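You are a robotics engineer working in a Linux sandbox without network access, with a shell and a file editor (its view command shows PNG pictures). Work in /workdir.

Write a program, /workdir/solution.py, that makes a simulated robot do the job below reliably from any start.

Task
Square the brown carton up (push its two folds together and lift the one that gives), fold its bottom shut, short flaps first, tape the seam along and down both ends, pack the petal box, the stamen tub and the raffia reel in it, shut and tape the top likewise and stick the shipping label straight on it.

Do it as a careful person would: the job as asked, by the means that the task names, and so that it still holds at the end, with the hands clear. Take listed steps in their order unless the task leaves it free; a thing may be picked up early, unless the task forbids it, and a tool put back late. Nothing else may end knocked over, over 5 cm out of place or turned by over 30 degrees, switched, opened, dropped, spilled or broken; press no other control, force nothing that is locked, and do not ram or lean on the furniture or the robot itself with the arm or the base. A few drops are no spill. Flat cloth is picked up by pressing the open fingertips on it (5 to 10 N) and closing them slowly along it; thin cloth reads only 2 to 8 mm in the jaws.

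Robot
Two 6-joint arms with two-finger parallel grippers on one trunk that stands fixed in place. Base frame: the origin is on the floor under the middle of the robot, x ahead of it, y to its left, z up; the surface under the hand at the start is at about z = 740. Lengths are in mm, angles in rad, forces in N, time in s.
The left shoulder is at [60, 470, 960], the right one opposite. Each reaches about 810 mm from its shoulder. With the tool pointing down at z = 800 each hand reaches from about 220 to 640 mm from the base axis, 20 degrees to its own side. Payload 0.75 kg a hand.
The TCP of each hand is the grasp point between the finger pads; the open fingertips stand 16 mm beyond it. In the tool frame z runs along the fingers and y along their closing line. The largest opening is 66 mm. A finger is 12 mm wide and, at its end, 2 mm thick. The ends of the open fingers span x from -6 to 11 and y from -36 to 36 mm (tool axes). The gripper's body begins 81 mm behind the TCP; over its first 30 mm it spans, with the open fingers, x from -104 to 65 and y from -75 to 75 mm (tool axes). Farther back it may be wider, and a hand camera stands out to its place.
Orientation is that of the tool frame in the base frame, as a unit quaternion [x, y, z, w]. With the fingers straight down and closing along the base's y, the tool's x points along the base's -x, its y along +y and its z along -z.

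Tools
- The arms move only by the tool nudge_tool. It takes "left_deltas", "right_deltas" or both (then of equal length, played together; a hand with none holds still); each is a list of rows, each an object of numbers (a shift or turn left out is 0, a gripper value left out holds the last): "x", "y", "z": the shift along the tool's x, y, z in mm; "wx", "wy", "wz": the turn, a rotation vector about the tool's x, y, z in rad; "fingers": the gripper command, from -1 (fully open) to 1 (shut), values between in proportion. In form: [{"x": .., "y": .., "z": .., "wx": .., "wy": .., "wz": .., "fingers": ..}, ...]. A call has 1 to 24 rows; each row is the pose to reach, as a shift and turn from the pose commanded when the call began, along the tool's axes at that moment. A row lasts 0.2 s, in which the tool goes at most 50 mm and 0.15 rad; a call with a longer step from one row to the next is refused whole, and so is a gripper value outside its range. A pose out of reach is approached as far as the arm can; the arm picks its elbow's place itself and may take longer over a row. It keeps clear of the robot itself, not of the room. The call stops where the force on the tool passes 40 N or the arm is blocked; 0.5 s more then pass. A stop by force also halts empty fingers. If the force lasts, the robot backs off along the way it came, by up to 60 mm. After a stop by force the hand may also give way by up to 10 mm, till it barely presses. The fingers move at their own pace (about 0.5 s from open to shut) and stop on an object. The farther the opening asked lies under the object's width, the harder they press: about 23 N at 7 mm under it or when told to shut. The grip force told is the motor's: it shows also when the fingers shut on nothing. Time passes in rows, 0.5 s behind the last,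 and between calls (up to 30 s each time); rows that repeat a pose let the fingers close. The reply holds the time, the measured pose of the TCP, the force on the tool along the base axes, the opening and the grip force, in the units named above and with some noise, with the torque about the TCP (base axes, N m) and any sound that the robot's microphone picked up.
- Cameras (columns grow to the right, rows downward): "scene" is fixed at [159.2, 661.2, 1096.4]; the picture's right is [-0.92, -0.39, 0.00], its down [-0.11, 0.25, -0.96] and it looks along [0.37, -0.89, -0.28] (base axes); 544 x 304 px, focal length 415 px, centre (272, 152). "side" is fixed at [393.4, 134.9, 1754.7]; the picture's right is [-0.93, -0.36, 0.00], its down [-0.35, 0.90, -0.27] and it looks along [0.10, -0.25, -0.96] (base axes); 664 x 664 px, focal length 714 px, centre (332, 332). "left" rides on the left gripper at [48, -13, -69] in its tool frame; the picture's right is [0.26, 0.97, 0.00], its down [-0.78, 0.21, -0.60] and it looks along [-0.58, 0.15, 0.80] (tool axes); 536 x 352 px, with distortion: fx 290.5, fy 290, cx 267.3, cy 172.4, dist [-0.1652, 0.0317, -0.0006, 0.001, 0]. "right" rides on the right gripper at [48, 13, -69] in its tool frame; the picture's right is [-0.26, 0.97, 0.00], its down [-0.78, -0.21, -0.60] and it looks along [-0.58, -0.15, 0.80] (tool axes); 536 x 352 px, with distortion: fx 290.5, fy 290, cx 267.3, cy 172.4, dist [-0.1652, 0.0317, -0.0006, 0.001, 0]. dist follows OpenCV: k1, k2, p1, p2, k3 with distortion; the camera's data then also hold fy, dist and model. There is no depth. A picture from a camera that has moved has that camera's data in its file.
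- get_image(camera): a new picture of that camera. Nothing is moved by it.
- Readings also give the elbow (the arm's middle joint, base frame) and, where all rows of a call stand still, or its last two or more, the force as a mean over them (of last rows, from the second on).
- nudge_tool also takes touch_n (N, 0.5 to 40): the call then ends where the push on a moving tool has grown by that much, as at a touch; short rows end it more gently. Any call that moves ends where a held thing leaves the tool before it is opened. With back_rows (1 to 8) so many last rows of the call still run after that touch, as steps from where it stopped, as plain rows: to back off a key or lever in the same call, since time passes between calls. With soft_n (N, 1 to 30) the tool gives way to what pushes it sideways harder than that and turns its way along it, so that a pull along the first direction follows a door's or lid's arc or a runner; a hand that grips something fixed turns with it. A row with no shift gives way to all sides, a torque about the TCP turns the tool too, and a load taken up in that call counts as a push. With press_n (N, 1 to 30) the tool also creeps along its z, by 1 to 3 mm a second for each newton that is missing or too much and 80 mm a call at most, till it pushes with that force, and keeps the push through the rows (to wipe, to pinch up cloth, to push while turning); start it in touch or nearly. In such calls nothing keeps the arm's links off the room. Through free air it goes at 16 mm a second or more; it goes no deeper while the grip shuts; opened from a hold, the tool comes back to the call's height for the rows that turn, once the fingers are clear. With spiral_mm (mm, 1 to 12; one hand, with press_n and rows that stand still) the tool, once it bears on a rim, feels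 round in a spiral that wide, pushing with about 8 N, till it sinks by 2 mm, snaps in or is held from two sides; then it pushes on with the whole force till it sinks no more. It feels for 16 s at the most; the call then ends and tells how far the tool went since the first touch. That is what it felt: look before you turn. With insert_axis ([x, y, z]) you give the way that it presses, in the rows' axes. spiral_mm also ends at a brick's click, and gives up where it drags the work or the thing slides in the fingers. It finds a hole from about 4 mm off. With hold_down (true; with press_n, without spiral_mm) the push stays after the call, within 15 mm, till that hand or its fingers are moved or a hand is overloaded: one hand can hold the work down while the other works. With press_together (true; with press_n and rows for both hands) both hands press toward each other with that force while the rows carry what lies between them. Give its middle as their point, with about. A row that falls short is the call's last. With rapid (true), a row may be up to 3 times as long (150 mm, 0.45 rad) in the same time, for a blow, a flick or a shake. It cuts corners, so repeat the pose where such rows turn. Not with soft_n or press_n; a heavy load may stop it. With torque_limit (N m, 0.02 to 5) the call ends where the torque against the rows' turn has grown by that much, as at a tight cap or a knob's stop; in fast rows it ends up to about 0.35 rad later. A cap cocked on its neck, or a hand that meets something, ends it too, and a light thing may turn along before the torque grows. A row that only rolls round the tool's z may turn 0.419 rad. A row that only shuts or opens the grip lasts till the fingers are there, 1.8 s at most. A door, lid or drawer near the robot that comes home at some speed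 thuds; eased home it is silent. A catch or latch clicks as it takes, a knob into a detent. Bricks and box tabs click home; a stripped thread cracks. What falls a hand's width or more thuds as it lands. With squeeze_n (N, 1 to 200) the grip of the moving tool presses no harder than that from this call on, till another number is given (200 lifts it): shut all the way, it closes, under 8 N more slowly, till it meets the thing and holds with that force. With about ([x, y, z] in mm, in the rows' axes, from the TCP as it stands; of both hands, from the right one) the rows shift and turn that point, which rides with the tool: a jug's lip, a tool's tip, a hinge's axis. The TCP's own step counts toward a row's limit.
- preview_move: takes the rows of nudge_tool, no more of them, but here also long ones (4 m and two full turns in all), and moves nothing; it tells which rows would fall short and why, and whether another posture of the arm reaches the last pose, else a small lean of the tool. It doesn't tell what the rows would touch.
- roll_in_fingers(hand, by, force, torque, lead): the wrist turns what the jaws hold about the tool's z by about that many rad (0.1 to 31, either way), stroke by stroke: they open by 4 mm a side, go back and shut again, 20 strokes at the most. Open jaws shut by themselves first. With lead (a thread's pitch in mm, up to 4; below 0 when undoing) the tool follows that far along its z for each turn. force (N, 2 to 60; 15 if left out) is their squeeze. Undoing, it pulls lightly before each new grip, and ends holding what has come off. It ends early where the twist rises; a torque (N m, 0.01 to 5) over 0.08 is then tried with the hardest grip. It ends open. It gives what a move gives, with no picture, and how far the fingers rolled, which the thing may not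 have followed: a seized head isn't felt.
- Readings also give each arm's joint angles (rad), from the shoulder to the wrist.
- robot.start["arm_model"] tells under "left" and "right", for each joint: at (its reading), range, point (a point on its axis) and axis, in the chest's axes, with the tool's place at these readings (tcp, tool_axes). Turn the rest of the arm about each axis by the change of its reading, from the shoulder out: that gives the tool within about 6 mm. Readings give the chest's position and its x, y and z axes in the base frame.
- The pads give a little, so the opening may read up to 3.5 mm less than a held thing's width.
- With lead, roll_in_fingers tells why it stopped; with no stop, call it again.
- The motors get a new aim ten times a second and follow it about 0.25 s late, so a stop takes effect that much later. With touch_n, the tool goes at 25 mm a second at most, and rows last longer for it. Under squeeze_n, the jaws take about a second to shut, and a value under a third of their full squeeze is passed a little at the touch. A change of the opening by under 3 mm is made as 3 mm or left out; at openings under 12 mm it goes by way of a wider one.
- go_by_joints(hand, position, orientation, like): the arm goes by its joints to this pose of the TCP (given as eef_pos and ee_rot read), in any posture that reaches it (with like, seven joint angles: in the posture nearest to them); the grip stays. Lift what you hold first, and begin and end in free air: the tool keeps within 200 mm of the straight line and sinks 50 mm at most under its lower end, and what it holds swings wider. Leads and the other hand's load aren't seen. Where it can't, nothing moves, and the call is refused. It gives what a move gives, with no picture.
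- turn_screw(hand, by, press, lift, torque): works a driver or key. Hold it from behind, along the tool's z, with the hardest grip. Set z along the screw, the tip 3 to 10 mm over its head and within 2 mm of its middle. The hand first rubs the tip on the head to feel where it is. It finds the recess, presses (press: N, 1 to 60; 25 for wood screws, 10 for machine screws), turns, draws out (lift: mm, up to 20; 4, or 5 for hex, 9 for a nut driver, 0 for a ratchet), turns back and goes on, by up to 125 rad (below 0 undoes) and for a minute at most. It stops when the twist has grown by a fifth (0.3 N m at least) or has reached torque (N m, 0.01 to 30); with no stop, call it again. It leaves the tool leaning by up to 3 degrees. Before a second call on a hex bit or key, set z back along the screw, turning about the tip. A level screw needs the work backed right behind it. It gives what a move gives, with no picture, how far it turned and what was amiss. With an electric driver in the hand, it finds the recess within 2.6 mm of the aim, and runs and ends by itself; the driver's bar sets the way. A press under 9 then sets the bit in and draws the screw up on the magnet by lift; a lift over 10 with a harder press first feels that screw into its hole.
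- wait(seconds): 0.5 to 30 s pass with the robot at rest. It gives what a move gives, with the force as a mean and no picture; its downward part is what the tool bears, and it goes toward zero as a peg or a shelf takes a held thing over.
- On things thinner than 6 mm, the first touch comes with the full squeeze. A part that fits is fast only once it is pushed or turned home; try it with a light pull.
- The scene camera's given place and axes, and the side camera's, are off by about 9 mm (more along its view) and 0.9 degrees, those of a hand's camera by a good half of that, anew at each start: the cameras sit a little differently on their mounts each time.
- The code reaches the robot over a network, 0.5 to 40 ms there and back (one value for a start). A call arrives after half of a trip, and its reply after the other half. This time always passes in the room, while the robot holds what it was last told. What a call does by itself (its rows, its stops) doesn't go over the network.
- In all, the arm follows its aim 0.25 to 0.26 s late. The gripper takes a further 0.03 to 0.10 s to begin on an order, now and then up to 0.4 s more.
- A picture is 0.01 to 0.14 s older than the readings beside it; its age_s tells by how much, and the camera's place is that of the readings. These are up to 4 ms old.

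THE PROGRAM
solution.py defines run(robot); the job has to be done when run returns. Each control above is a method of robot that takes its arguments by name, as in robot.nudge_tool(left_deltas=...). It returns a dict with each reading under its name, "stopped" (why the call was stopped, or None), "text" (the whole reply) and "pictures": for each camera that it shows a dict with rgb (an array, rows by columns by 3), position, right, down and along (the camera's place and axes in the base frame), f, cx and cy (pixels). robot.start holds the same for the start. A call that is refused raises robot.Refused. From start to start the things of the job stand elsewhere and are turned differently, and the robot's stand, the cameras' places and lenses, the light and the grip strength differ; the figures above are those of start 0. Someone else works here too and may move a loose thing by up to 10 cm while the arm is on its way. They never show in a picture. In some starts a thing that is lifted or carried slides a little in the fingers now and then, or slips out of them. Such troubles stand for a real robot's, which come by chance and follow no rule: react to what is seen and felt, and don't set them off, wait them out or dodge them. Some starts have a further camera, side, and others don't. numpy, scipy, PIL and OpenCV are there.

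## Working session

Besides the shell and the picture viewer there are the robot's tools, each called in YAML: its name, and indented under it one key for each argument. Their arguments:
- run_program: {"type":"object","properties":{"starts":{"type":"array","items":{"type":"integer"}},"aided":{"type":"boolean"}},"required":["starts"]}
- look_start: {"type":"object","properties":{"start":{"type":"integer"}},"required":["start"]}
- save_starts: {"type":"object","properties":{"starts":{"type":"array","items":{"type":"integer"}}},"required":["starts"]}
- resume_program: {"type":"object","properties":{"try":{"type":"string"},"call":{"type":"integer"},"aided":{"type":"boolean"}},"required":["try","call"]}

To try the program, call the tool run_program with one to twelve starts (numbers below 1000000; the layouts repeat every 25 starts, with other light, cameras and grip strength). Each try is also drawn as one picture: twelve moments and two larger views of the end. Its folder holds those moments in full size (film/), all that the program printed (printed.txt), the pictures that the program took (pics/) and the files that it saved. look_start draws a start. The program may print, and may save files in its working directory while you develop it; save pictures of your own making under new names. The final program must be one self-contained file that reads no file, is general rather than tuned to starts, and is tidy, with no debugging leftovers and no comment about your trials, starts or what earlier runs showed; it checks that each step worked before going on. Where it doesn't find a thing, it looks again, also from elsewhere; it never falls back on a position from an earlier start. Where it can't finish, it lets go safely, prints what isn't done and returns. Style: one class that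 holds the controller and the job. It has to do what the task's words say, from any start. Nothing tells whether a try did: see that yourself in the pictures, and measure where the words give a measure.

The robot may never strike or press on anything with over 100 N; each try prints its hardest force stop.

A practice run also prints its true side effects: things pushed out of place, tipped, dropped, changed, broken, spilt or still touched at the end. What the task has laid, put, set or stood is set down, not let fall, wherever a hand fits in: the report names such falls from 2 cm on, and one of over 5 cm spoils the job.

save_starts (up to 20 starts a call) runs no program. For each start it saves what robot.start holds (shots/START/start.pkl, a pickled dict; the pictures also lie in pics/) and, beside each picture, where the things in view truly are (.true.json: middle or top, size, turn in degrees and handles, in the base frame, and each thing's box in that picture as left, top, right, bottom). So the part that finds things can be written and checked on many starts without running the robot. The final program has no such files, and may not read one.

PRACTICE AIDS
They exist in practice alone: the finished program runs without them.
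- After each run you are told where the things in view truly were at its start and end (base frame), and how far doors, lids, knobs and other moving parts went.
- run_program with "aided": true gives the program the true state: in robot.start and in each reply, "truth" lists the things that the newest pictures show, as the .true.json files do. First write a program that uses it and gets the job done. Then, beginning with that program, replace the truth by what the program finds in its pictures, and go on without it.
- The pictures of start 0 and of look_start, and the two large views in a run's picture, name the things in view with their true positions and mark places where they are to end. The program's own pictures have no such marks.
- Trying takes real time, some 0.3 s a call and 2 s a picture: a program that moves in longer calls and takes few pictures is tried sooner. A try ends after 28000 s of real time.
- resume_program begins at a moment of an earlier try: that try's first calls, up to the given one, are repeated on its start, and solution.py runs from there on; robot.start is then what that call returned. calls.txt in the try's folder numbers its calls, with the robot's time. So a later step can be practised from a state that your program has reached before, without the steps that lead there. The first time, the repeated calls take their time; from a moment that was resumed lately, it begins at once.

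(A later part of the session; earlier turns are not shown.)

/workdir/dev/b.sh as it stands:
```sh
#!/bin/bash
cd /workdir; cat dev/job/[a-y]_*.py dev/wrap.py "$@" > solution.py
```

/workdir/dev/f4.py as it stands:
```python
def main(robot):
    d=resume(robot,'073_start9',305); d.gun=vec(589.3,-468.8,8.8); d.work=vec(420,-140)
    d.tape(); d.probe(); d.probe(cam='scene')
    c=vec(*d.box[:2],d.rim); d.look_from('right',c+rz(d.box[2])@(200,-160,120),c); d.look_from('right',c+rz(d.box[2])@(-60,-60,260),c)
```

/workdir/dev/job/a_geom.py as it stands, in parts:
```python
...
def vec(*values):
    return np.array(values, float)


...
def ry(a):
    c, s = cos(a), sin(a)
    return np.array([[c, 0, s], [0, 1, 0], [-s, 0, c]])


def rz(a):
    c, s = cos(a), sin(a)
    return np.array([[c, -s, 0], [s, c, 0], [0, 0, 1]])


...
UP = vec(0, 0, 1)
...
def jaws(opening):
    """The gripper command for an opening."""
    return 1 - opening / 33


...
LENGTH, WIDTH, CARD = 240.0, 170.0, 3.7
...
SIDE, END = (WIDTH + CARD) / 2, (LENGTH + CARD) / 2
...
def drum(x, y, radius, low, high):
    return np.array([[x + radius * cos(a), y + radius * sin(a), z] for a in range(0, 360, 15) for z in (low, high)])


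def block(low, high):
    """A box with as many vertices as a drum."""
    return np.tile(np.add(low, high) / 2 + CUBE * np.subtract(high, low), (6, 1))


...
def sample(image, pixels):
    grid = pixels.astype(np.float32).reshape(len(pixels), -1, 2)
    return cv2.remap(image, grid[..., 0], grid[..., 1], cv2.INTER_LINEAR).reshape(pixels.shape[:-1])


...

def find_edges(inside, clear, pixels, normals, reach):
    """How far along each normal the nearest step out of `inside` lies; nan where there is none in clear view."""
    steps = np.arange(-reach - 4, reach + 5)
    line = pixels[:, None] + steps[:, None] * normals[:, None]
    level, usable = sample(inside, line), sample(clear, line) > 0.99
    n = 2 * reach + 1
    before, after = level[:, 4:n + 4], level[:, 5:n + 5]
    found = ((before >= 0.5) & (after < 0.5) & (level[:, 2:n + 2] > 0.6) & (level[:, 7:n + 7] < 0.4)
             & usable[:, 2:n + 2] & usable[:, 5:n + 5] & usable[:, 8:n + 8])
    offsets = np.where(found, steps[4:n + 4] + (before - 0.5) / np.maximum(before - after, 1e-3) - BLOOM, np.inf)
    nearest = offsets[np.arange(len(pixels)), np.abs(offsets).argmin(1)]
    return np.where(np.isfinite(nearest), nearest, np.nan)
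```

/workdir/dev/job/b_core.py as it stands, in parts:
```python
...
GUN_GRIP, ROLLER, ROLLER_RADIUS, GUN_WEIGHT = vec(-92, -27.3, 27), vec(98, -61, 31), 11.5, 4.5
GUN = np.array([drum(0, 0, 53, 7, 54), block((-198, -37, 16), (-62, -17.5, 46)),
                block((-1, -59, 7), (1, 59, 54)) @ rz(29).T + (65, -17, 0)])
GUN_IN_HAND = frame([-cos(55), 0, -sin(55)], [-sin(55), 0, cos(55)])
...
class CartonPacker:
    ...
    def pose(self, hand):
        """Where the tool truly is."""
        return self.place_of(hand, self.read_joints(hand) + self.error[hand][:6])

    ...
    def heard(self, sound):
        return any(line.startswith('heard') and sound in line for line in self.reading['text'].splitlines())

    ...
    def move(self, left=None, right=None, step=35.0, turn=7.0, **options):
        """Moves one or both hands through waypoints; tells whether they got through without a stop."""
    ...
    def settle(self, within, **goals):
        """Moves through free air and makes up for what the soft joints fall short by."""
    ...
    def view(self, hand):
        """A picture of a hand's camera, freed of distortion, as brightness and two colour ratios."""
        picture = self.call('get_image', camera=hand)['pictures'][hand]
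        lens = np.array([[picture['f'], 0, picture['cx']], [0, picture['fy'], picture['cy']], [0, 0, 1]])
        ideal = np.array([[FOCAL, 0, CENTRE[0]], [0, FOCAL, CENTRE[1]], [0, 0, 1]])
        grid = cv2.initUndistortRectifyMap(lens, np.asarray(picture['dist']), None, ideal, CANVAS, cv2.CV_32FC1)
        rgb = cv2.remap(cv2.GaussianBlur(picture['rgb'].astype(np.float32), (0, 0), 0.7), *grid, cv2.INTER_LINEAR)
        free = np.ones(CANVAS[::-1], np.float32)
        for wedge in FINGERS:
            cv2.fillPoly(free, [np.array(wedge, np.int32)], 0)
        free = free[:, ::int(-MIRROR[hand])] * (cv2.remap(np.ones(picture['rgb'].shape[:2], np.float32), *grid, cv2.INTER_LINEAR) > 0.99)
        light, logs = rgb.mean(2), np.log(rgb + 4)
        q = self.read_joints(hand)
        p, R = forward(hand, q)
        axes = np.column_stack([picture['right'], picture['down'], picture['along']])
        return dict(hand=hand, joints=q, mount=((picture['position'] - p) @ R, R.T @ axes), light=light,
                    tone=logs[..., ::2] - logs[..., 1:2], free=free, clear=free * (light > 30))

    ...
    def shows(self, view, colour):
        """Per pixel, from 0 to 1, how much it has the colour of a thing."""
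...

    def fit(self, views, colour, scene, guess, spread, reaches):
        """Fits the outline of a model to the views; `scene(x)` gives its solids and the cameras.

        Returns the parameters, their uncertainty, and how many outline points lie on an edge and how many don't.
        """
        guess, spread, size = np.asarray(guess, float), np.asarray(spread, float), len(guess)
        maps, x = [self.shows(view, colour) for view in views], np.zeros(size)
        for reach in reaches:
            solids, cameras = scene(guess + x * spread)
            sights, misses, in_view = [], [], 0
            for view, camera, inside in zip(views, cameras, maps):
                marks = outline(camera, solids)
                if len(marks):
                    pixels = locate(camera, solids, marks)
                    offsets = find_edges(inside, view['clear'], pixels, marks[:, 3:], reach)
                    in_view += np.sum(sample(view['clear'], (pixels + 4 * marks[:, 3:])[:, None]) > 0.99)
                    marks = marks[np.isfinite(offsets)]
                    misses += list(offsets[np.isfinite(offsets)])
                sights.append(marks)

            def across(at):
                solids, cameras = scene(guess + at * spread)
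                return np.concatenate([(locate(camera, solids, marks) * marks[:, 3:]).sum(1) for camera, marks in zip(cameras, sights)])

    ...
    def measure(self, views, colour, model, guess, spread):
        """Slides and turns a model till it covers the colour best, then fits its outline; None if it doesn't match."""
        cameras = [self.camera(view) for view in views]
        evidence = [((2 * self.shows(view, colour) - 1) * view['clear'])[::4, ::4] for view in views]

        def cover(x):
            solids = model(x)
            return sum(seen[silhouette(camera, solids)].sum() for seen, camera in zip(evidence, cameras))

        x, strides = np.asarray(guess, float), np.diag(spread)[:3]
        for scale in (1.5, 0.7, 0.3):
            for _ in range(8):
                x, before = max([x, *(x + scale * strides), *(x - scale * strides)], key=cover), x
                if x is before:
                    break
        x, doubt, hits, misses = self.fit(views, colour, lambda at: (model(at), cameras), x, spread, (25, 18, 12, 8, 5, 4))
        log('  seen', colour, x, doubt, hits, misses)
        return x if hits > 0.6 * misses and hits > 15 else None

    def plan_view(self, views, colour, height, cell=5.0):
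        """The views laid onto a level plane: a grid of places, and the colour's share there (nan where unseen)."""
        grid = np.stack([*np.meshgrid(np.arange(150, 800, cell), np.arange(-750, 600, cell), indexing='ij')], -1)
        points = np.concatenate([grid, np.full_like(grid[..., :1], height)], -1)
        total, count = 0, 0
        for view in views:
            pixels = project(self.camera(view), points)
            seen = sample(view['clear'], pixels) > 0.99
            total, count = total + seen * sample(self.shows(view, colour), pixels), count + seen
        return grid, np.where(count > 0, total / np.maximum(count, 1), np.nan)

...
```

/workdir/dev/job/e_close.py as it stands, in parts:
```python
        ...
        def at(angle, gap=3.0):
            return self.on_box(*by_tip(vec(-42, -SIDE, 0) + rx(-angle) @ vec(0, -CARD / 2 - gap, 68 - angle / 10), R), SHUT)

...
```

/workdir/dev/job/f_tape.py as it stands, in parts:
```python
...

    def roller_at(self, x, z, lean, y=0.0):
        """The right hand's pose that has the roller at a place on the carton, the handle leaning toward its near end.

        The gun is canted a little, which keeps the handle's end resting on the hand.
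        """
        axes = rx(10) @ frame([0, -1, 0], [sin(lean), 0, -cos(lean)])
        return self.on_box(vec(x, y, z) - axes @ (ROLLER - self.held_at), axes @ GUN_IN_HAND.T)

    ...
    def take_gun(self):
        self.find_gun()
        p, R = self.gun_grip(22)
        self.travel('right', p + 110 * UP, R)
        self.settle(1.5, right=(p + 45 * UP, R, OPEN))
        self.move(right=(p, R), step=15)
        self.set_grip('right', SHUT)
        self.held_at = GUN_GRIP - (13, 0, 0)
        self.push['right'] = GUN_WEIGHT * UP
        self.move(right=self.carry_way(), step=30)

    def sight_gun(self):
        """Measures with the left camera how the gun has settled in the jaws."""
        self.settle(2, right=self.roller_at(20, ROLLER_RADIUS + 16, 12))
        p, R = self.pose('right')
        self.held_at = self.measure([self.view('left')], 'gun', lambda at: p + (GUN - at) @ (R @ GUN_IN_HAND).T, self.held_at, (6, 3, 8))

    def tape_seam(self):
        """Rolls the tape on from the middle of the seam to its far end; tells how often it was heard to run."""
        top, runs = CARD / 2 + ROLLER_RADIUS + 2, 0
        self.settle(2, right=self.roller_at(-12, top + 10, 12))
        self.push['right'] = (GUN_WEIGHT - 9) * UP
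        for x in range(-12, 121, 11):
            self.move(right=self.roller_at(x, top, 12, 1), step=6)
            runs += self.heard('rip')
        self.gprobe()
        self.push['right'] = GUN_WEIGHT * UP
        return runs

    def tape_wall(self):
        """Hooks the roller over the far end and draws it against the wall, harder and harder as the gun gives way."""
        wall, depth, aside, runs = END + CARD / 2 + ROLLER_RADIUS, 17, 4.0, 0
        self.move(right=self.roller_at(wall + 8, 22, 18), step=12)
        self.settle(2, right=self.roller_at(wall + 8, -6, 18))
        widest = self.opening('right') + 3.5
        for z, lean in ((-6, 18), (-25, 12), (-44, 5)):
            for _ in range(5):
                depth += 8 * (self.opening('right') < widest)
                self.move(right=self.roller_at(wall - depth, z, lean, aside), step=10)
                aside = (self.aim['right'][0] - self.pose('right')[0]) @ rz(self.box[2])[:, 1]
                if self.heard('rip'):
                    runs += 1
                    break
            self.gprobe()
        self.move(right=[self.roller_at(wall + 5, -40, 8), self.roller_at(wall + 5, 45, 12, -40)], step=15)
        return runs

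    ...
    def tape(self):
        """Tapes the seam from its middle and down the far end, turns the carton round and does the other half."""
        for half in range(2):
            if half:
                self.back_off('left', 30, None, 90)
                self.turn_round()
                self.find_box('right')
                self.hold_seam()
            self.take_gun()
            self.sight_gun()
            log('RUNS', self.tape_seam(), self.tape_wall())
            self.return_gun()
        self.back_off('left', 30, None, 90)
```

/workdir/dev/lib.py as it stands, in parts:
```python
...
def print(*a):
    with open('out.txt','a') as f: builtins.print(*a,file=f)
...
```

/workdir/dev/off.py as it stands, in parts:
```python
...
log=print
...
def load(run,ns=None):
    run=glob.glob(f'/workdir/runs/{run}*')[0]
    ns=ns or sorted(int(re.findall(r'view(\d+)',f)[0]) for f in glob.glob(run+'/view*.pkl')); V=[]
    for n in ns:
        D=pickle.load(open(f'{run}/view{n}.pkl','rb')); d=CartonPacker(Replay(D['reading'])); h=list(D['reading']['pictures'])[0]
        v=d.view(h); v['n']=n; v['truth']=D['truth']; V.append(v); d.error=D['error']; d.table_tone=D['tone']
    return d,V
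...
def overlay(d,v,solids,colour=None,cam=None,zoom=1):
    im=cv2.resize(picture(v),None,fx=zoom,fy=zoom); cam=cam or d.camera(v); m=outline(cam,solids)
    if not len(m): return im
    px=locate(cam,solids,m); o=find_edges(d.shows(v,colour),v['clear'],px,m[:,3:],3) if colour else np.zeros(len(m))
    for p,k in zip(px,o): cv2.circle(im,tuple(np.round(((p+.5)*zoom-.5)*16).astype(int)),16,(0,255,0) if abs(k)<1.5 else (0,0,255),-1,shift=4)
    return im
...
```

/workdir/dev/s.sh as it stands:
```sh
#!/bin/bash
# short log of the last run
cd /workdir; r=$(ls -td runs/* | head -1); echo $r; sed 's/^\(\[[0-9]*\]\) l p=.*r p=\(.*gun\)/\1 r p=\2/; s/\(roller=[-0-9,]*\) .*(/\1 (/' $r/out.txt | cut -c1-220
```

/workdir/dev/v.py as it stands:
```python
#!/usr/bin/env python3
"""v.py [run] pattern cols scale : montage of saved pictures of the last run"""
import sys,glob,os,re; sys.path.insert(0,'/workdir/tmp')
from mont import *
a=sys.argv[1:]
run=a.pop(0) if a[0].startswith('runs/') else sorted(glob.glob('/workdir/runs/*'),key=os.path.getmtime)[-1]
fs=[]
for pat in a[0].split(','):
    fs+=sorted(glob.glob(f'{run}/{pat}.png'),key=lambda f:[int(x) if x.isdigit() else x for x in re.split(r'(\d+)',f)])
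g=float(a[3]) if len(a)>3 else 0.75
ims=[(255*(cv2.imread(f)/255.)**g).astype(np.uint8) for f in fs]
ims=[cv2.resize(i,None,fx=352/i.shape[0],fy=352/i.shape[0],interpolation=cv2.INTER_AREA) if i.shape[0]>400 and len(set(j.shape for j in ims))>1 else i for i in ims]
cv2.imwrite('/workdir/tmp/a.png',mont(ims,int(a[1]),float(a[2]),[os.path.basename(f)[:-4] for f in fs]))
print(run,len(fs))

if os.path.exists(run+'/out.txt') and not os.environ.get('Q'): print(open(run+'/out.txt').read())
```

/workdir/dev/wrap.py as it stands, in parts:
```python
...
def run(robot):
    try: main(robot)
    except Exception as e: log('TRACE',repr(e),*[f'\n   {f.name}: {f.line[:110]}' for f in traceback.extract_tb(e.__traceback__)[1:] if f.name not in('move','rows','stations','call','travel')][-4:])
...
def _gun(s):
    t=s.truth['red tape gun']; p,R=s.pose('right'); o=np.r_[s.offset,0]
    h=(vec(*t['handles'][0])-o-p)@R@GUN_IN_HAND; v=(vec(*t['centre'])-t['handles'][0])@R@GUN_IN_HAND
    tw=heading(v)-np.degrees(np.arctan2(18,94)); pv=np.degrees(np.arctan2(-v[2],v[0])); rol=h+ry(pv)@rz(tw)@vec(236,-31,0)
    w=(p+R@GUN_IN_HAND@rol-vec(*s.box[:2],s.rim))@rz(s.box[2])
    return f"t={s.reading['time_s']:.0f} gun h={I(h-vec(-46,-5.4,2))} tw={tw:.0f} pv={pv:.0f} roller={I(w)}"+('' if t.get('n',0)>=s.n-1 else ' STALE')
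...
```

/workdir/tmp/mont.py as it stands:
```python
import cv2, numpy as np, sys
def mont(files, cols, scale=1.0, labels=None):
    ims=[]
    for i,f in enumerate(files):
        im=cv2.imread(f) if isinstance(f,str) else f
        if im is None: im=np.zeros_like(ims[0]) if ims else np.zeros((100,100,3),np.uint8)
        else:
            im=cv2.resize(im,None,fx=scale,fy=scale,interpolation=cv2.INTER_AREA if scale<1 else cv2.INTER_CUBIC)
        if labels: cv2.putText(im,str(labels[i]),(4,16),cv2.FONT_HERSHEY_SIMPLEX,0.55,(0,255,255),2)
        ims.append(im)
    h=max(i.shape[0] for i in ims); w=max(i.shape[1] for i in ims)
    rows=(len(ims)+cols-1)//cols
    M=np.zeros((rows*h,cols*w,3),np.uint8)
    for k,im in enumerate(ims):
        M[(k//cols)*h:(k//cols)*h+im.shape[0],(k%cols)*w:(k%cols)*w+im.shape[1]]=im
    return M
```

```bash
cd /workdir; cat dev/job/c_square.py dev/job/d_stand.py dev/job/e_close.py
```

```text
    # ------------------------------------------------------------ squaring the carton up

    def fold_pose(self, hand, place, yaw, lean, across):
        """Shut fingers with the back of one finger's end at a place, leaning toward the carton and along its fold."""
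        push, ahead = MIRROR[hand] * rz(yaw)[:, 1], rz(yaw)[:, 0]
        z = unit(push * np.tan(np.radians(lean)) + ahead * np.tan(np.radians(across)) - UP)
        R = frame(z, np.cross(rz(yaw)[:, 1], z))
        return *by_tip(place + UP * 6 * abs(R[2, 0]) - 2 * push, R), SHUT

    def square(self):
        """Pushes the two folds together and lifts them, well past square, as the creases spring back."""
        x, y, yaw, _ = self.lying
        left = rz(yaw)[:, 1]
        fold = vec(x, y, TABLE) + left * LENGTH / 2
        across = next(a for a in range(0, 50, 5) if all(
            self.solve('left', *self.fold_pose('left', fold + UP * z - 15 * left, yaw, 30, a)[:2], USUAL, 0.1) is not None for z in (0, 190)))

        def hands(front, end, back=0.0, rise=0.0):
            """The poses that hold the folds while the long wall stands at `front` degrees and the short one at `end`."""
            opened = min((front + end - 2) / 70, 1.0)
            ramps = 30 + 8 * opened, 24 + 11 * opened
            heights = LENGTH * sin(front) + 2.7 - 6 * min(front / 20, 1), WIDTH * sin(end) + 3 - 7 * opened
            runs = 0, LENGTH * cos(front) + WIDTH * cos(end)
            return {hand: self.fold_pose(hand, fold - left * run - MIRROR[hand] * left * (CARD * sin(angle) + back) + UP * (height + rise),
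                                         yaw, ramp, across * (hand == 'left'))
                    for hand, ramp, height, run, angle in zip(HANDS, ramps, heights, runs, (front, end))}

        def squeeze(force):
            self.push = {hand: MIRROR[hand] * left * force for hand in HANDS}

        for hand, pose in hands(0, 2, 12, 170).items():
            self.travel(hand, *pose[:2])
        self.move(**hands(0, 2, 12, 40))
        for rise in (0, -1, 1, 0):
            self.move(**hands(0, 2, 10, 8), step=10)
            self.settle(0.8, **hands(0, 2, 3, rise))
            force, spans = 0.0, []
            for end in (2, 2, 2, 2, 4, 6, 8, 11, 14, 18, 22):
                felt = (self.force('left') - self.force('right')) @ left / 2
                force = np.clip(force + min(0.7 * (26 - 1.4 * max(end - 11, 0) - felt), 10), 0, 35)
                squeeze(force)
                self.move(**hands(0, end, 0, rise), step=5)
                spans.append(np.linalg.norm(np.subtract(*[p + 16 * R[:, 2] for p, R in map(self.pose, HANDS)])))
            log(np.array(spans))
            if spans[-1] < spans[3] - 3:
                break
            self.move(**hands(0, 4), step=8)
            squeeze(0)
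            self.move(**hands(0, 2, 10, 2), step=8)
            self.anchor(*HANDS)
        else:
            raise RuntimeError('the carton does not open')
        for front, end, force in ((4, 24, 8), (12, 28, 5), (22, 34, 3), (30, 40, 2), (37, 48, 2), (43, 57, 2), (49, 63, 2), (54, 70, 2), (62, 80, 3)):
            squeeze(force)
            self.move(**hands(front, end), step=12)
        squeeze(0)
        for front, end in ((50, 68), (40, 58), (30, 50), (15, 61), (4, 70)):
            self.move(**hands(front, end), step=15)
        self.move(**hands(1, 74, 25), step=10)
        self.move(**hands(1, 74, 50, 130))
        self.anchor(*HANDS)

    def probe(self):
        pass

    # ------------------------------------------------------------ standing the tube on its top flaps

    def find_tube(self):
        """Measures the squared tube as it lies."""
        x, y, yaw, _ = self.lying
        middle, _ = lying_pose(x, y, yaw, 70)
        views = [self.look_from('left', vec(280, middle[1] / 2 + 190, 1130), middle),
                 self.look_from('right', vec(270, middle[1] - 80, 1200), middle)]

        self.lying = self.measure(views, 'card', lying_solids, (x, y, yaw, 70), (30, 30, 10, 15))

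    def ways_up(self):
        """Ways to take the tube by its upper bottom flap and swing it, bottom up, to where `self.box` is."""
        x, y, yaw, corner = self.lying
        start = vec(x, y, TABLE + CARD) + rz(yaw) @ vec(-HINGE[0], -WIDTH * cos(corner), WIDTH * sin(corner) + CARD / 2)
        end = self.on_box(self.hinge('right'), DOWN)[0]
        for first, slant, early in itertools.product((15, 25, 35), (20, 10, 30, 0, -8, -15, -22), (0, 0.25)):
            in_flap = frame([cos(slant), sin(slant), 0], [sin(slant), -cos(slant), 0])

            def held(moved, rise, turned, pitch):
                turn = rz(yaw + turned * (self.box[2] - 90 - yaw)) @ ry(pitch)
                return start + moved * (end - start) + rise * UP + turn @ vec(-50, 0, 0), turn @ in_flap

            p, R = held(0, 0, 0, 0)[0], held(0, 0, 0, first)[1]
            before = p - 68 * held(0, 0, 0, 0.6 * first)[1][:, 2]
            yield [(before + 120 * UP, R), (before, R, OPEN), (p, R), (p + 2.4 * first * UP, R)] + [
                held(*station) for station in ((0.1 + early, 110, early / 2, 42), (0.3 + early, 110, 0.2 + early, 58),
                                               (0.7 + early, 80, 0.6 + early, 75), (1, 45, 1, 91), (1, 30, 1, 91))]

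    def stand_up(self):
        """Stands the tube bottom up; the right hand keeps hold of its flap."""
        self.rim = TABLE + FLAP + 2 * HINGE[0]
        self.box = vec(405, np.clip(self.lying[1], -190, -150), TURNED, 74, 0, 0, 0, 0)
        way, posture = self.easiest('right', self.ways_up())
        self.travel('left', PARK['left'], DOWN)
        self.travel('right', *way[0], posture)
        self.settle(2, right=way[1])
        self.move(right=way[2], step=12)
        (p, R), rise = way[2], way[3][0] - way[2][0]
        slack = 50 * np.tan(np.arcsin(-R[2, 2]))
        self.set_grip('right', jaws(CARD + slack + 4))
        self.move(right=[(p + share * rise, R, jaws(CARD + (1 - share) * slack)) for share in (0.15, 0.4)], step=5)
        self.set_grip('right', SHUT)
        self.probe()
        self.move(right=way[3:], step=18, turn=5)
        self.anchor('right')
        self.probe()
        self.lower('right', 40)
        self.probe()

    def lower(self, hand, most, stride=4.0):
        """Lowers a hand till what it holds rests on something; tells whether it does."""
        p, R = self.aim[hand]
        lags = []
        for depth in np.arange(stride, most + stride, stride):
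            self.move(**{hand: (p - depth * UP, R)})
            lags.append(self.pose(hand)[0][2] - self.aim[hand][0][2])
            if lags[-1] > min(lags) + 3.5:
                break
        log('  lags', np.array(lags))
        self.move(**{hand: (self.aim[hand][0] + (lags[-1] - min(lags) - 1) * UP, R)})
        self.anchor(hand)
        return lags[-1] > min(lags) + 3.5

    def box_solids(self, box):
        """The standing carton; `box` holds its place, turn and corner, and the flaps to the right, far, left and near."""
        below = np.full(4, 0.0 if self.rim > TABLE + FLAP + HINGE[0] else 90.0)
        return vec(*box[:2], self.rim - HINGE[0]) + carton_plates(box[3], np.r_[box[4:], below]) @ rz(box[2]).T

    def find_box(self, *hands):
        """Measures the standing carton and its upper flaps."""
        middle = vec(*self.box[:2], self.rim - 30)
        views = [self.look_from(hand, middle + place, middle) for hand in hands for place in BOX_VIEWS[hand]]
        self.box = self.measure(views, 'card', self.box_solids, self.box, (25, 25, 8, 10, 12, 12, 12, 12))

    def note_pinch(self, hand):
        """Works out from the measured carton where a hand holds its long flap."""
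        p, R = self.aim[hand]
        origin, turn, _ = self.on_box(self.hinge(hand), rx(-MIRROR[hand] * self.box[LONG_FLAP[hand]]))
        self.pinch[hand] = (p - origin) @ turn, turn.T @ R
        log('  pinch', self.pinch[hand][0], np.degrees(rotvec(self.pinch[hand][1] @ DOWN.T)))

    def carry_box(self, hand, x, y, yaw):
        """Carries the carton by the long flap that a hand holds."""
        start, way = self.box[:3].copy(), []
        for share in np.linspace(0, 1, 7):
            self.box[:3] = start + share * (vec(x, y, yaw) - start)
            p, R, _ = self.flap_pinch(hand, self.box[LONG_FLAP[hand]])
            way.append((p + 22 * UP, R))
        self.move(**{hand: way}, step=15, turn=5)
        self.anchor(hand)
        self.lower(hand, 30)

    # ------------------------------------------------------------ folding an end shut

    def on_box(self, place, R, grip=None):
        """A waypoint given in the carton's frame: from the middle of its rim, x along the seam."""
        turn = rz(self.box[2])
        return vec(*self.box[:2], self.rim) + turn @ place, turn @ R, grip

    def bear(self, hand, force):
        """Has the hand's next moves exert a force, given in the carton's frame."""
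        self.push[hand] = rz(self.box[2]) @ force

    def hinge(self, hand):
        """The middle of the hinge of the long flap on a hand's side."""
        return -MIRROR[hand] * vec(WIDTH * cos(self.box[3]), WIDTH * sin(self.box[3]) + CARD, 0) / 2

    def square_frame(self, hand):
        """Sets the carton's frame to where it will be once it has come square behind the wall that a hand holds."""
        before = self.hinge(hand)
        self.box[3] = 90
        self.box[:2] += (rz(self.box[2]) @ (before - self.hinge(hand)))[:2]

    def flap_pinch(self, hand, angle, back=0.0, grip=None):
        """The pose that holds the long flap on a hand's side while it is folded in by an angle."""
        turn, (place, R) = rx(-MIRROR[hand] * angle), self.pinch[hand]
        return self.on_box(self.hinge(hand) + turn @ (place - back * R[:, 2]), turn @ R, grip)

    def take_flap(self, hand, along, height, R):
        """Pinches the long flap on a hand's side."""
        self.pinch[hand] = vec(along, 0, height), R
        angle = self.box[LONG_FLAP[hand]]
        p, R, _ = self.flap_pinch(hand, angle, 65)
        self.travel(hand, p + (self.rim + 190 - p[2]) * UP, R)
        self.settle(2, **{hand: (p, R, jaws(44))})
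        self.move(**{hand: self.flap_pinch(hand, angle)}, step=12)
        self.set_grip(hand, SHUT)

    def splay(self, left, right):
        """Bends the long flaps, which both hands hold, so far out that they come to rest at these angles."""
        for angles in ((left / 0.58 - 10, right / 0.58 - 10), (left, right)):
            self.move(**{hand: self.flap_pinch(hand, angle) for hand, angle in zip(HANDS, angles)}, step=10, turn=5)
        self.box[[LONG_FLAP['left'], LONG_FLAP['right']]] = left, right

    def on_short_flap(self, end, angle, across, R, gap=3.0):
        """Shut fingers on the far (1) or near (-1) short flap; they follow its arc and then go straight down.

        Returns the waypoint and the force that it takes.
        """
        inward, radius = vec(-end * cos(angle), 0, -sin(angle)), min(68, 58 / max(sin(angle), 0.1))
        place = vec(end * (END - radius * sin(angle)), across, radius * cos(angle) - CARD) - (gap + CARD / 2) * inward
        return self.on_box(*by_tip(place, R), SHUT), (1 + max(angle, 0) / 25) * inward

    def press_short_flap(self, hand, end, last, stance):
        """Folds a short flap in with a fingertip; `stance(angle)` tells where across it and with what axes.

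        The other hand holds its long flap aside till the short one is past, and then against it, which squares the carton.
        """
        start, other = self.box[SHORT_FLAP[end]], OTHER[hand]

        def guide(angle):
            self.box[LONG_FLAP[other]] = np.interp(angle, (20, 40), (-5, 3))
            return {other: self.flap_pinch(other, self.box[LONG_FLAP[other]])}

        self.move(**guide(start), step=6)
        (p, R, _), _ = self.on_short_flap(end, start, *stance(start), 30)
        self.travel(hand, p + (self.rim + 170 - p[2]) * UP, R)
        self.settle(2, **{hand: (p, R, SHUT)})
        for angle in np.linspace(last, start + 8, int((last - start) / 15) + 1)[::-1]:
            waypoint, force = self.on_short_flap(end, angle, *stance(angle))
            self.bear(hand, force)
            self.move(**{hand: waypoint}, **guide(angle), step=8)
            self.probe()

    def crease(self, end, across, R):
        """The left hand folds a short flap well in, so that it stays half down."""
        self.press_short_flap('left', end, 102, lambda angle: (across, R))
        self.push['left'] = np.zeros(3)
        way = [self.on_short_flap(end, angle, across, R, gap)[0] for angle, gap in ((75, 3), (50, 3), (35, 15))]
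        p, R, _ = way[-1]
        self.move(left=way + [(p - 70 * R[:, 2] + 70 * UP, R)], step=20)
        self.anchor('left')
        self.box[SHORT_FLAP[end]] = 48

    def hold_far_flap(self):
        """The right hand draws the far short flap over and keeps it down."""
        def stance(angle):
            share = np.clip((angle - 10) / 50, 0, 1)
            return 18 * share - 30, tool(90, 30 - 25 * share)

        self.press_short_flap('right', 1, 96, stance)

    def astride(self, y, z, roll, finger, opening=66.0):
        """The left hand astride its long flap from the near end, by its inner (-1) or outer (1) fingertip."""
        R = tool(-5, 63, roll)
        place = vec(-74, y, z) + (finger + 1) / 2 * opening * R[0, 1] * vec(1, 0, 0)
        return self.on_box(*by_tip(place, R, finger * (opening / 2 + 1)), jaws(opening))

    def fold_left_flap(self):
        """The left hand's inner finger keeps the near flap down till the outer one has leaned the long flap over it."""
        self.set_grip('left', OPEN)
        for station, force in (((40, 56, 0, -1), (0, 0)), ((36, 25, 0, -1), (0, 3)), ((33, 1, 0, -1), (0, 5)), ((32, -2, 35, -1), (2, 5)),
                               ((26, -2, 62, -1), (4, 6)), ((42, 44, 45, 1), (5, 5)), ((31, 26, 20, 1), (4, 6)),
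                               ((30, 10, -4, 1), (1, 9)), ((30, 6, -12, 1), (0, 12))):
            self.bear('left', -vec(0, *force))
            self.move(left=self.astride(*station), step=8, turn=5)
            self.probe()
        self.bear('left', -16 * UP)
        self.move(left=[self.astride(30, 6, -12, 1, opening) for opening in (55, 44, 33, 22, 11, 0)]
                  + [self.astride(28, 6, 3, -1, opening) for opening in (0, 11, 22, 33, 44, 55, 66, 66)]
                  + [self.astride(32, 6, -20, -1)], turn=5)
        self.probe()
        self.back_off('right', 0, None, 150)

    def fold_right_flap(self):
        """The right hand pushes its long flap over, against the left hand's outer finger behind the other wall."""
        R = tool(90, 40)

        def at(angle, gap=3.0):
            return self.on_box(*by_tip(vec(-42, -SIDE, 0) + rx(-angle) @ vec(0, -CARD / 2 - gap, 68 - angle / 10), R), SHUT)

        start = self.box[LONG_FLAP['right']]
        p, axes, _ = at(start, 25)
        self.move(right=(p + (self.rim + 150 - p[2]) * UP, axes))
        self.settle(2, right=at(start, 25))
        for angle, force in ((15, 2), (40, 3), (65, 6), (82, 9), (90, 13)):
            self.bear('right', force * vec(0, cos(angle), -sin(angle)))
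            self.move(right=at(angle), step=8)
            self.probe()

    def span_seam(self):
        """The left hand opens across the seam and holds both long flaps down."""
        self.bear('left', -14 * UP)
        self.move(left=[self.astride(28, 6, 4, -1, opening) for opening in (66, 55, 44, 33, 22, 11, 0, 0)]
                  + [self.astride(30, 6, -8, 1, opening) for opening in (0, 11, 22, 33, 44, 56, 56)], turn=5)
        self.probe()
        self.bear('left', -24 * UP)
        self.move(left=self.astride(29, 6, 0, 1, 56), turn=4)
        self.back_off('right', 0, None, 150)
        self.box[4:] = 90

    def prepare_bottom(self):
        """Creases the short flap at the blunt corner, which keeps the tube square from then on."""
        self.find_box('left')
        self.note_pinch('right')
        self.square_frame('right')
        self.crease(1, -66, tool(230, 58))
        self.box[3] = 80
        self.find_box('left')
        self.note_pinch('right')
        self.probe()
        self.carry_box('right', *self.work, SEAM)
        self.find_box('left')
        self.note_pinch('right')
        self.probe()

    def fold_shut(self):
        """Folds the short flaps and then the long ones; the left hand ends holding the seam down."""
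        self.square_frame('right')
        self.crease(-1, -58, tool(-35, 48))
        self.find_box('left')
        self.probe()
        self.take_flap('left', -88, 62, tool(0, 62))
        self.box[LONG_FLAP['right']] = -3
        self.back_off('right', 70, jaws(30), 60)
        self.square_frame('left')
        self.hold_far_flap()
        self.fold_left_flap()
        self.fold_right_flap()
        self.span_seam()
        self.probe()
```

```bash
cd /workdir; cat > tmp/o1.py <<'E'
exec(open('/workdir/dev/off.py').read())
d,V=load('094'); v=V[-1]
p,R=d.pose('right')
print({k:v['truth']['red tape gun'][k] for k in v['truth']['red tape gun']})
G2=np.array([*GUN,drum(98,-61,11.5,3,59)])
def model(at): return p+((G2-vec(-105,-27.3,27))@ry(at[3]).T+at[:3])@(R@GUN_IN_HAND).T
x=d.measure([v],'gun',model,(0,0,0,0),(6,3,4,3))
ims=[overlay(d,v,model(vec(0,0,0,0)),'gun',zoom=2)]
m=d.shows(v,'gun')
ims.append(cv2.resize(cv2.cvtColor((m*255*(0.3+0.7*v['clear'])).astype(np.uint8),cv2.COLOR_GRAY2BGR),None,fx=2,fy=2))
cv2.imwrite('/workdir/tmp/a.png',np.hstack([i[:,300:1000] for i in ims]))
E
python3 tmp/o1.py
```

```text
{'name': 'red tape gun', 'centre': [448.0, -187.0, 1106.0], 'size': [307.0, 125.0, 58.0], 'yaw': 30.0, 'tilt': 104, 'foot_top_z': [941.0, 1272.0], 'handles': [[406.0, -196.0, 1191.0]], 'n': 327}
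  seen gun [-7.7  3.5  5.9  4.2] [1.4 2.1 1.2 0.5] 28 44
```

View /workdir/tmp/a.png

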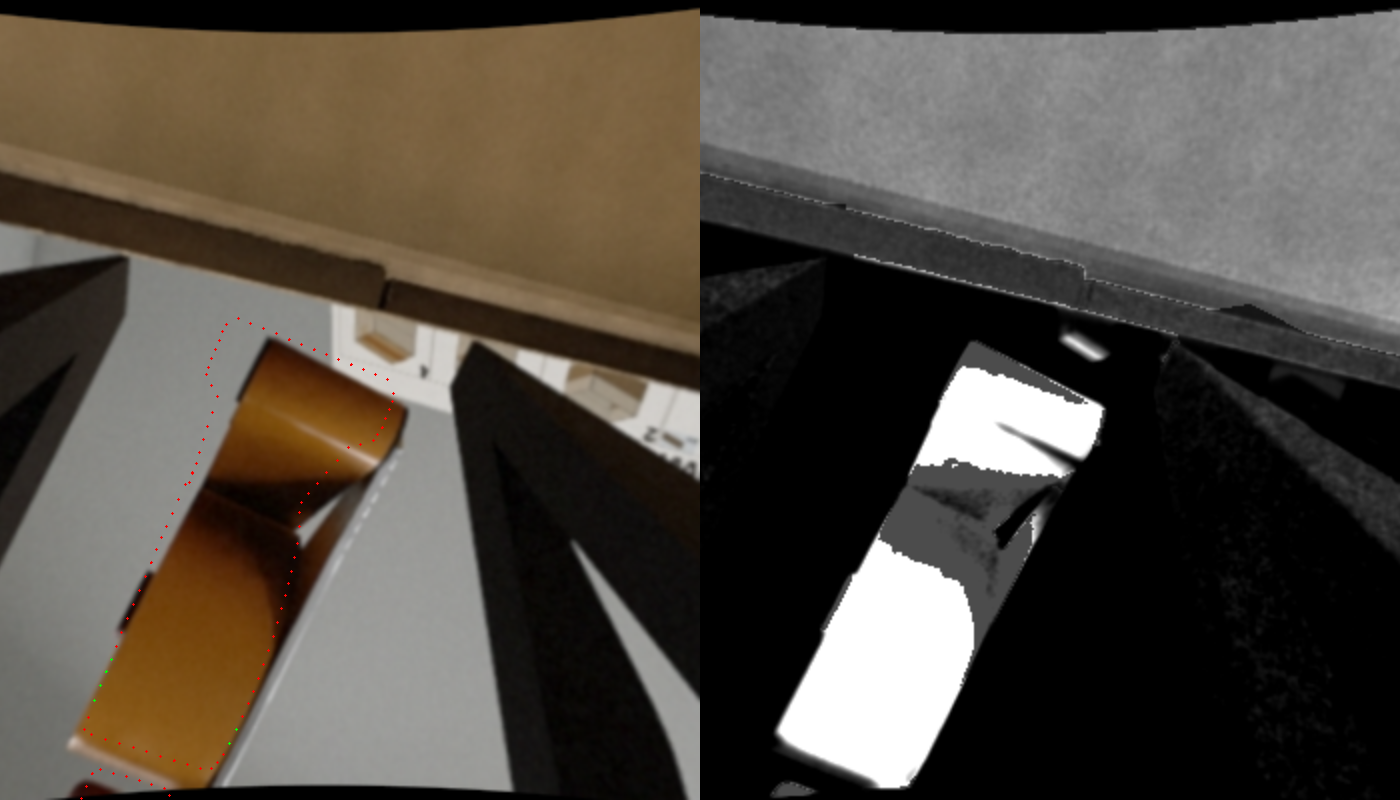

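```bash
cd /workdir; cat > tmp/o1.py <<'E'
exec(open('/workdir/dev/off.py').read())
d,V=load('094'); v=V[-1]; v['clear']=v['free']*(v['light']>8)
p,R=d.pose('right')
G2=np.array([*GUN,drum(98,-61,11.5,7,54)])
def model(at): return p+((G2-vec(-105,-27.3,27))@ry(at[3]).T+at[:3])@(R@GUN_IN_HAND).T
x=d.measure([v],'gun',model,(0,0,0,0),(6,3,4,3))
rol=(vec(98,-61,31)-vec(-105,-27.3,27))@ry(x[3]).T+x[:3]; print('roller in hand',rol, 'nominal',vec(98,-61,31)-vec(-105,-27.3,27))
st=pickle.load(open(glob.glob('/workdir/runs/094*/state%d.pkl'%v['n'])[0],'rb'))
d.box=st['box']; d.rim=st['rim']; d.truth=v['truth']; d.offset=vec(-2.2,-2.8); d.n=v['n']; print(_gun(d), (p+R@GUN_IN_HAND@rol-vec(*d.box[:2],d.rim))@rz(d.box[2]))
ims=[overlay(d,v,model(x),'gun',zoom=2)]
cv2.imwrite('/workdir/tmp/a.png',np.hstack([i[:,300:1000] for i in ims]))
E
python3 tmp/o1.py
```

```text
  seen gun [-4.5 -1.4  6.1  4. ] [0.3 0.7 0.6 0.2] 65 28
roller in hand [198.3 -35.1  -4. ] nominal [203.  -33.7   4. ]
t=324 gun h=10,5,8 tw=0 pv=4 roller=22,9,33 [17.4  6.8 32.9]
```

View /workdir/tmp/a.png

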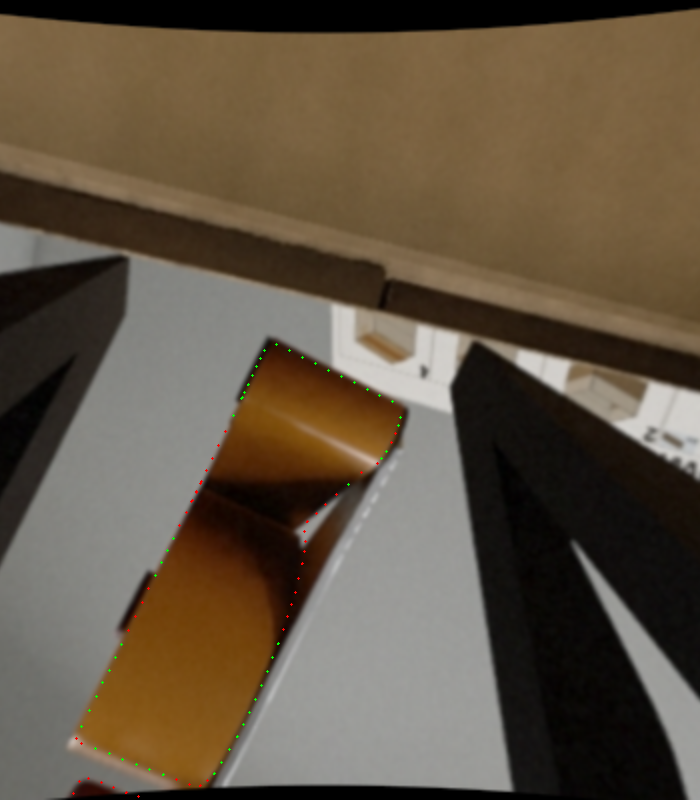

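```bash
cd /workdir; python3 - <<'E'
import re
p='dev/job/b_core.py'; s=open(p).read()
s=s.replace("""block((-1, -59, 7), (1, 59, 54)) @ rz(29).T + (65, -17, 0)])""","""block((-1, -59, 7), (1, 59, 54)) @ rz(29).T + (65, -17, 0), drum(*ROLLER[:2], ROLLER_RADIUS, 7, 54)])""")
s=s.replace("free=free, clear=free * (light > 30))","free=free)")
s=s.replace("""    def fit(self, views""","""    def clear(self, view, colour):
        \"\"\"The pixels that are free of the fingers and light enough to tell a colour by.\"\"\"
        return view['free'] * (view['light'] > (8 if colour == 'gun' else 30))

    def fit(self, views""")
s=s.replace("maps, x = [self.shows(view, colour) for view in views], np.zeros(size)","maps, x = [(self.shows(view, colour), self.clear(view, colour)) for view in views], np.zeros(size)")
s=s.replace("for view, camera, inside in zip(views, cameras, maps):","for camera, (inside, clear) in zip(cameras, maps):")
s=s.replace("find_edges(inside, view['clear'],","find_edges(inside, clear,").replace("sample(view['clear'], (pixels","sample(clear, (pixels")
s=s.replace("- 1) * view['clear'])","- 1) * self.clear(view, colour))").replace("sample(view['clear'], pixels)","sample(self.clear(view, colour), pixels)")
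assert "view['clear']" not in s
open(p,'w').write(s)
p='dev/off.py'; s=open(p).read(); s=s.replace("v['clear']","d.clear(v,colour)"); open(p,'w').write(s)
p='dev/job/f_tape.py'; s=open(p).read()
s=s.replace("axes @ (ROLLER - self.held_at)","axes @ self.held_gun(ROLLER, self.hold)")
s=s.replace("self.held_at = GUN_GRIP - (13, 0, 0)","self.hold = vec(13, 0, 0, 0)")
a=s.index("    def sight_gun"); b=s.index("    def tape_wall")
s=s[:a]+'''    def sight_gun(self):
        """Measures with the left camera how the gun has settled in the jaws."""
        p, R = self.pose('right')
        hold = self.measure([self.view('left')], 'gun', lambda at: p + self.held_gun(GUN, at) @ (R @ GUN_IN_HAND).T, self.hold, (6, 3, 4, 3))
        self.hold = self.hold if hold is None else hold

    def roll_to(self, x, z, lean, step):
        """Moves the roller along the seam, making up for how far the arm trails to one side."""
        trail = (self.aim['right'][0] - self.pose('right')[0]) @ rz(self.box[2])[:, 1]
        self.move(right=self.roller_at(x, z, lean, 2 + np.clip(trail, -8, 8)), step=step)
        return self.heard('rip')

    def tape_seam(self):
        """Rolls the tape on from the middle of the seam to its far end; tells how often it was heard to run."""
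        top, runs = CARD / 2 + ROLLER_RADIUS + 2, 0
        self.settle(2, right=self.roller_at(-12, top + 14, 12))
        self.sight_gun()
        self.gprobe()
        self.settle(2, right=self.roller_at(-12, top + 8, 12, 2))
        self.push['right'] = (GUN_WEIGHT - 9) * UP
        for x in range(-12, 121, 11):
            runs += self.roll_to(x, top, 12, 6)
            if x in (-12, 32, 98):
                self.sight_gun()
                self.gprobe()
        self.push['right'] = GUN_WEIGHT * UP
        return runs

'''+s[b:]
s=s.replace('''    def roller_at(''','''    @staticmethod
    def held_gun(points, hold):
        """Points of the gun from the TCP, in the gun's nominal axes; `hold` tells how far it has slid and pivoted."""
        return (points - GUN_GRIP) @ ry(hold[3]).T + hold[:3]

    def roller_at(''')
s=s.replace("wall, depth, aside, runs = END + CARD / 2 + ROLLER_RADIUS, 17, 4.0, 0","wall, depth, runs = END + CARD / 2 + ROLLER_RADIUS, 17, 0")
s=s.replace("self.roller_at(wall + 8, -6, 18))","self.roller_at(wall + 8, -6, 18, 2))")
s=s.replace('''                self.move(right=self.roller_at(wall - depth, z, lean, aside), step=10)
                aside = (self.aim['right'][0] - self.pose('right')[0]) @ rz(self.box[2])[:, 1]
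                if self.heard('rip'):
''','''                if self.roll_to(wall - depth, z, lean, 10):
''')
s=s.replace("            self.sight_gun()\n            log(","            log(")
open(p,'w').write(s)
E
bash dev/b.sh dev/f4.py; python3 dev/mock.py 073_start9 305
```

```text
mock ok
```

resume_program:
  try: "073_start9"
  call: 305
  aided: true

```text
start 9: the program ran to its end; ended at 435 s after 107 calls; force stops 1, the hardest at 46 N; side effects: carton back bottom is still touched; carton front bottom is still touched; tape gun is still touched; picture: runs/095_start9/film.png
truly, at the start (base frame, mm): brown carton middle [433.0, -36.0, 742.0], turned -104.0 degrees; petal box middle [319.0, 286.0, 760.0], turned -106.0 degrees; brown carton inside top [390.0, -25.0, 828.0], turned -104.0 degrees; stamen tub middle [453.0, 343.0, 769.0], turned -90.0 degrees; raffia reel middle [442.0, 235.0, 765.0], turned -84.0 degrees; shipping label middle [560.0, 308.0, 815.0], turned -118.0 degrees; brown carton left bottom flap middle [354.0, 19.0, 749.0], turned to 0.0 degrees (shut 90.0, open 0.0); brown carton front bottom flap middle [342.0, -14.0, 742.0], turned to 0.0 degrees (shut 90.0, open 0.0); brown carton left wall middle [441.0, -2.0, 749.0], turned to 2.0 degrees (shut 90.0, open 0.0); brown carton back bottom flap middle [302.0, -179.0, 752.0], turned to 0.0 degrees (shut 90.0, open 0.0); brown carton back wall middle [393.0, -201.0, 752.0], turned to 178.0 degrees (shut 90.0, open 0.0); brown carton left top flap middle [529.0, -23.0, 749.0], turned to 0.0 degrees (shut 90.0, open 0.0); brown carton front top flap middle [524.0, -58.0, 742.0], turned to 0.0 degrees (shut 90.0, open 0.0); brown carton back top flap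 middle [484.0, -223.0, 752.0], turned to 0.0 degrees (shut 90.0, open 0.0); label feeder middle [583.0, 296.0, 777.0], turned -118.0 degrees; carton leaflet middle [776.0, -47.0, 873.0], turned -77.0 degrees
truly, at the end (base frame, mm): brown carton middle [362.0, -150.0, 876.0], turned -62.0 degrees; petal box middle [319.0, 286.0, 760.0], turned -106.0 degrees; brown carton inside top [439.0, -109.0, 921.0], turned -62.0 degrees; stamen tub middle [453.0, 343.0, 769.0], turned -90.0 degrees; raffia reel middle [442.0, 235.0, 765.0], turned -84.0 degrees; shipping label middle [560.0, 308.0, 815.0], turned -118.0 degrees; brown carton left bottom flap middle [402.0, -43.0, 923.0], turned to 90.0 degrees (shut 90.0, open 0.0); brown carton left wall middle [384.0, -4.0, 876.0], turned to 87.8 degrees (shut 90.0, open 0.0); red tape gun middle [385.0, -346.0, 1090.0], turned -41.0 degrees; brown carton back bottom flap middle [480.0, -94.0, 927.0], turned to 90.3 degrees (shut 90.0, open 0.0); brown carton front bottom flap middle [400.0, -129.0, 927.0], turned to 90.3 degrees (shut 90.0, open 0.0); brown carton back wall middle [519.0, -74.0, 876.0], turned to 92.2 degrees (shut 90.0, open 0.0); brown carton left top flap middle [384.0, -4.0, 786.0], turned to -0.2 degrees (shut 90.0, open 0.0); brown carton right bottom flap middle [478.0, -181.0, 923.0], turned to 90.0 degrees (shut 90.0, open 0.0); brown carton back top flap middle [520.0, -74.0, 783.0], turned to -1.4 degrees (shut 90.0, open 0.0); brown carton front top flap middle [363.0, -149.0, 783.0], turned to 1.3 degrees (shut 90.0, open 0.0)
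truly, parts that move: brown carton left bottom flap turns from 90 (shut) to 0 (open) degrees: 0 at the start, 0 to 90 on the way, 90 at the end; brown carton front bottom flap turns from 90 (shut) to 0 (open) degrees: 0 at the start, 0 to 90.3 on the way, 90.3 at the end; brown carton left wall turns from 90 (shut) to 0 (open) degrees: 2 at the start, 2 to 87.8 on the way, 87.8 at the end; brown carton back bottom flap turns from 90 (shut) to 0 (open) degrees: 0 at the start, 0 to 90.3 on the way, 90.3 at the end; brown carton back wall turns from 90 (shut) to 0 (open) degrees: 178 at the start, 92.2 to 178 on the way, 92.2 at the end; brown carton left top flap turns from 90 (shut) to 0 (open) degrees: 0 at the start, -0.2 to 0 on the way, -0.2 at the end; brown carton front top flap turns from 90 (shut) to 0 (open) degrees: 0 at the start, -0.7 to 1.3 on the way, 1.3 at the end; brown carton back top flap turns from 90 (shut) to 0 (open) degrees: 0 at the start, -1.5 to 2.2 on the way, -1.4 at the end
```

```bash
cd /workdir; bash dev/s.sh
```

```text
runs/095_start9
  seen gun [ 589.2 -468.6    9. ] [0.3 0.2 0.1] 198 29
  seen gun [10.7  0.   3.7  4.7] [0.3 1.7 0.5 0.3] 53 28
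[326] r p=391,-171,1160 e=0,0,0 F=5,4,-4 w=21.8 t=323 gun h=11,6,8 tw=-0 pv=5 roller=-11,14,35 (448,-68,876 163 90)
  TEXT 328 ['heard: rip']
  seen gun [10.8 -2.7  4.9  4.9] [0.4 0.6 0.4 0.2] 58 42
[330] r p=389,-181,1142 e=0,-2,1 F=0,-1,4 w=21.8 t=325 gun h=12,5,8 tw=-1 pv=4 roller=-11,1,16 (448,-68,876 163 90)
  TEXT 332 ['heard: rip']
  TEXT 334 ['heard: rip']
  seen gun [10.9 -5.5  4.   4.7] [0.4 0.8 0.4 0.2] 75 28
[336] r p=432,-192,1142 e=-1,0,0 F=-6,-1,-1 w=21.8 t=329 gun h=12,4,8 tw=-0 pv=5 roller=33,7,16 (449,-67,876 163 90)
  TEXT 337 ['heard: rip']
  TEXT 339 ['heard: rip']
  TEXT 342 ['heard: rip']
  seen gun [ 9.9 -9.1  3.9  5. ] [0.6 1.4 0.7 0.3] 60 32
[344] r p=498,-214,1142 e=0,0,-1 F=-8,-1,-3 w=21.8 t=335 gun h=12,5,7 tw=-0 pv=4 roller=102,3,15 (449,-67,876 163 90)
  TEXT 348 ['heard: snap']
  TEXT 351 ['heard: rip']
[352] r p=494,-215,1118 e=8,-8,-2 F=13,1,-1 w=22.0 t=342 gun h=12,3,8 tw=2 pv=4 roller=137,-3,-5 (449,-67,876 163 90)
  TEXT 353 ['heard: rip']
[354] r p=506,-219,1102 e=6,-8,1 F=-4,-3,-6 w=22.3 t=343 gun h=13,2,7 tw=4 pv=4 roller=138,-1,-22 (449,-67,876 163 90)
  TEXT 355 ['heard: rip']
[356] r p=522,-224,1083 e=6,-9,1 F=-4,-3,-6 w=22.9 t=344 gun h=12,1,7 tw=5 pv=4 roller=137,-1,-43 (449,-67,876 163 90)
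  TEXT 357 ['heard: snap']
RUNS 6 3
[372] l p=277,-143,967 e=-2,-1,-2 F=0,0,-4 r p=554,-141,971 e=2,0,1 F=0,1,-3 w 88 B 90 90 90 90 T 0 1 ? 0 (349,-86,876 -125 90)
[379] l p=270,-59,967 e=-3,-1,-1 F=1,0,-3 r p=559,-224,970 e=2,-1,0 F=-1,1,-5 w 88 B 90 90 90 90 T 0 1 -0 0 (367,-153,876 -63 90)
  TEXT 383 ['stopped in row 4 (left hand): the force on the tool passed its limit at 46 N (the readings are from after the stop); the commanded pose is now the mea']
[383] l p=460,-3,945 e=0,0,0 F=-1,0,1 r p=377,-280,913 e=0,0,0 F=-1,-1,1 
[387] l p=383,6,944 e=0,6,-25 F=-2,2,-2 r p=449,-281,968 e=1,-2,-1 F=1,1,-5 w 88 B 90 90 90 90 T 1 -2 ? 0 (362,-150,876 -62 90)
  seen card [ 442.6 -105.5  -63.4   88.6   87.3   84.6   87.4   89.5] [ 0.4  0.4  0.3  0.3  1.3  1.9  1.7 11.6] 192 29
  seen gun [ 595.8 -474.8    8.7] [0.3 0.2 0.1] 202 30
  TEXT 412 ['right hand out of reach, approached as far as the arm can: row 13 (row 13: joint 6 at its end (1 is at the shoulder); short by 17.0 mm and 0.052 rad)']
[412] r p=378,-316,1149 e=0,0,0 F=6,3,0 w=21.8 
TRACE RuntimeError("a place is out of the right arm's reach") 
   main: d.tape(); d.probe(); d.probe(cam='scene') 
   tape: log('RUNS', self.tape_seam(), self.tape_wall()) 
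   tape_seam: self.settle(2, right=self.roller_at(-12, top + 14, 12)) 
   settle: self.move(**goals, step=10)
```

```bash
cd /workdir; Q=1 python3 dev/v.py 'p356,p372,p379,p387' 2 0.9
```

```text
Traceback (most recent call last):
  File "/workdir/dev/v.py", line 13, in <module>
    cv2.imwrite('/workdir/tmp/a.png',mont(ims,int(a[1]),float(a[2]),[os.path.basename(f)[:-4] for f in fs]))
                                     ~~~~^^^^^^^^^^^^^^^^^^^^^^^^^^^^^^^^^^^^^^^^^^^^^^^^^^^^^^^^^^^^^^^^^^
  File "/workdir/tmp/mont.py", line 11, in mont
    h=max(i.shape[0] for i in ims); w=max(i.shape[1] for i in ims)
ValueError: max() iterable argument is empty
```

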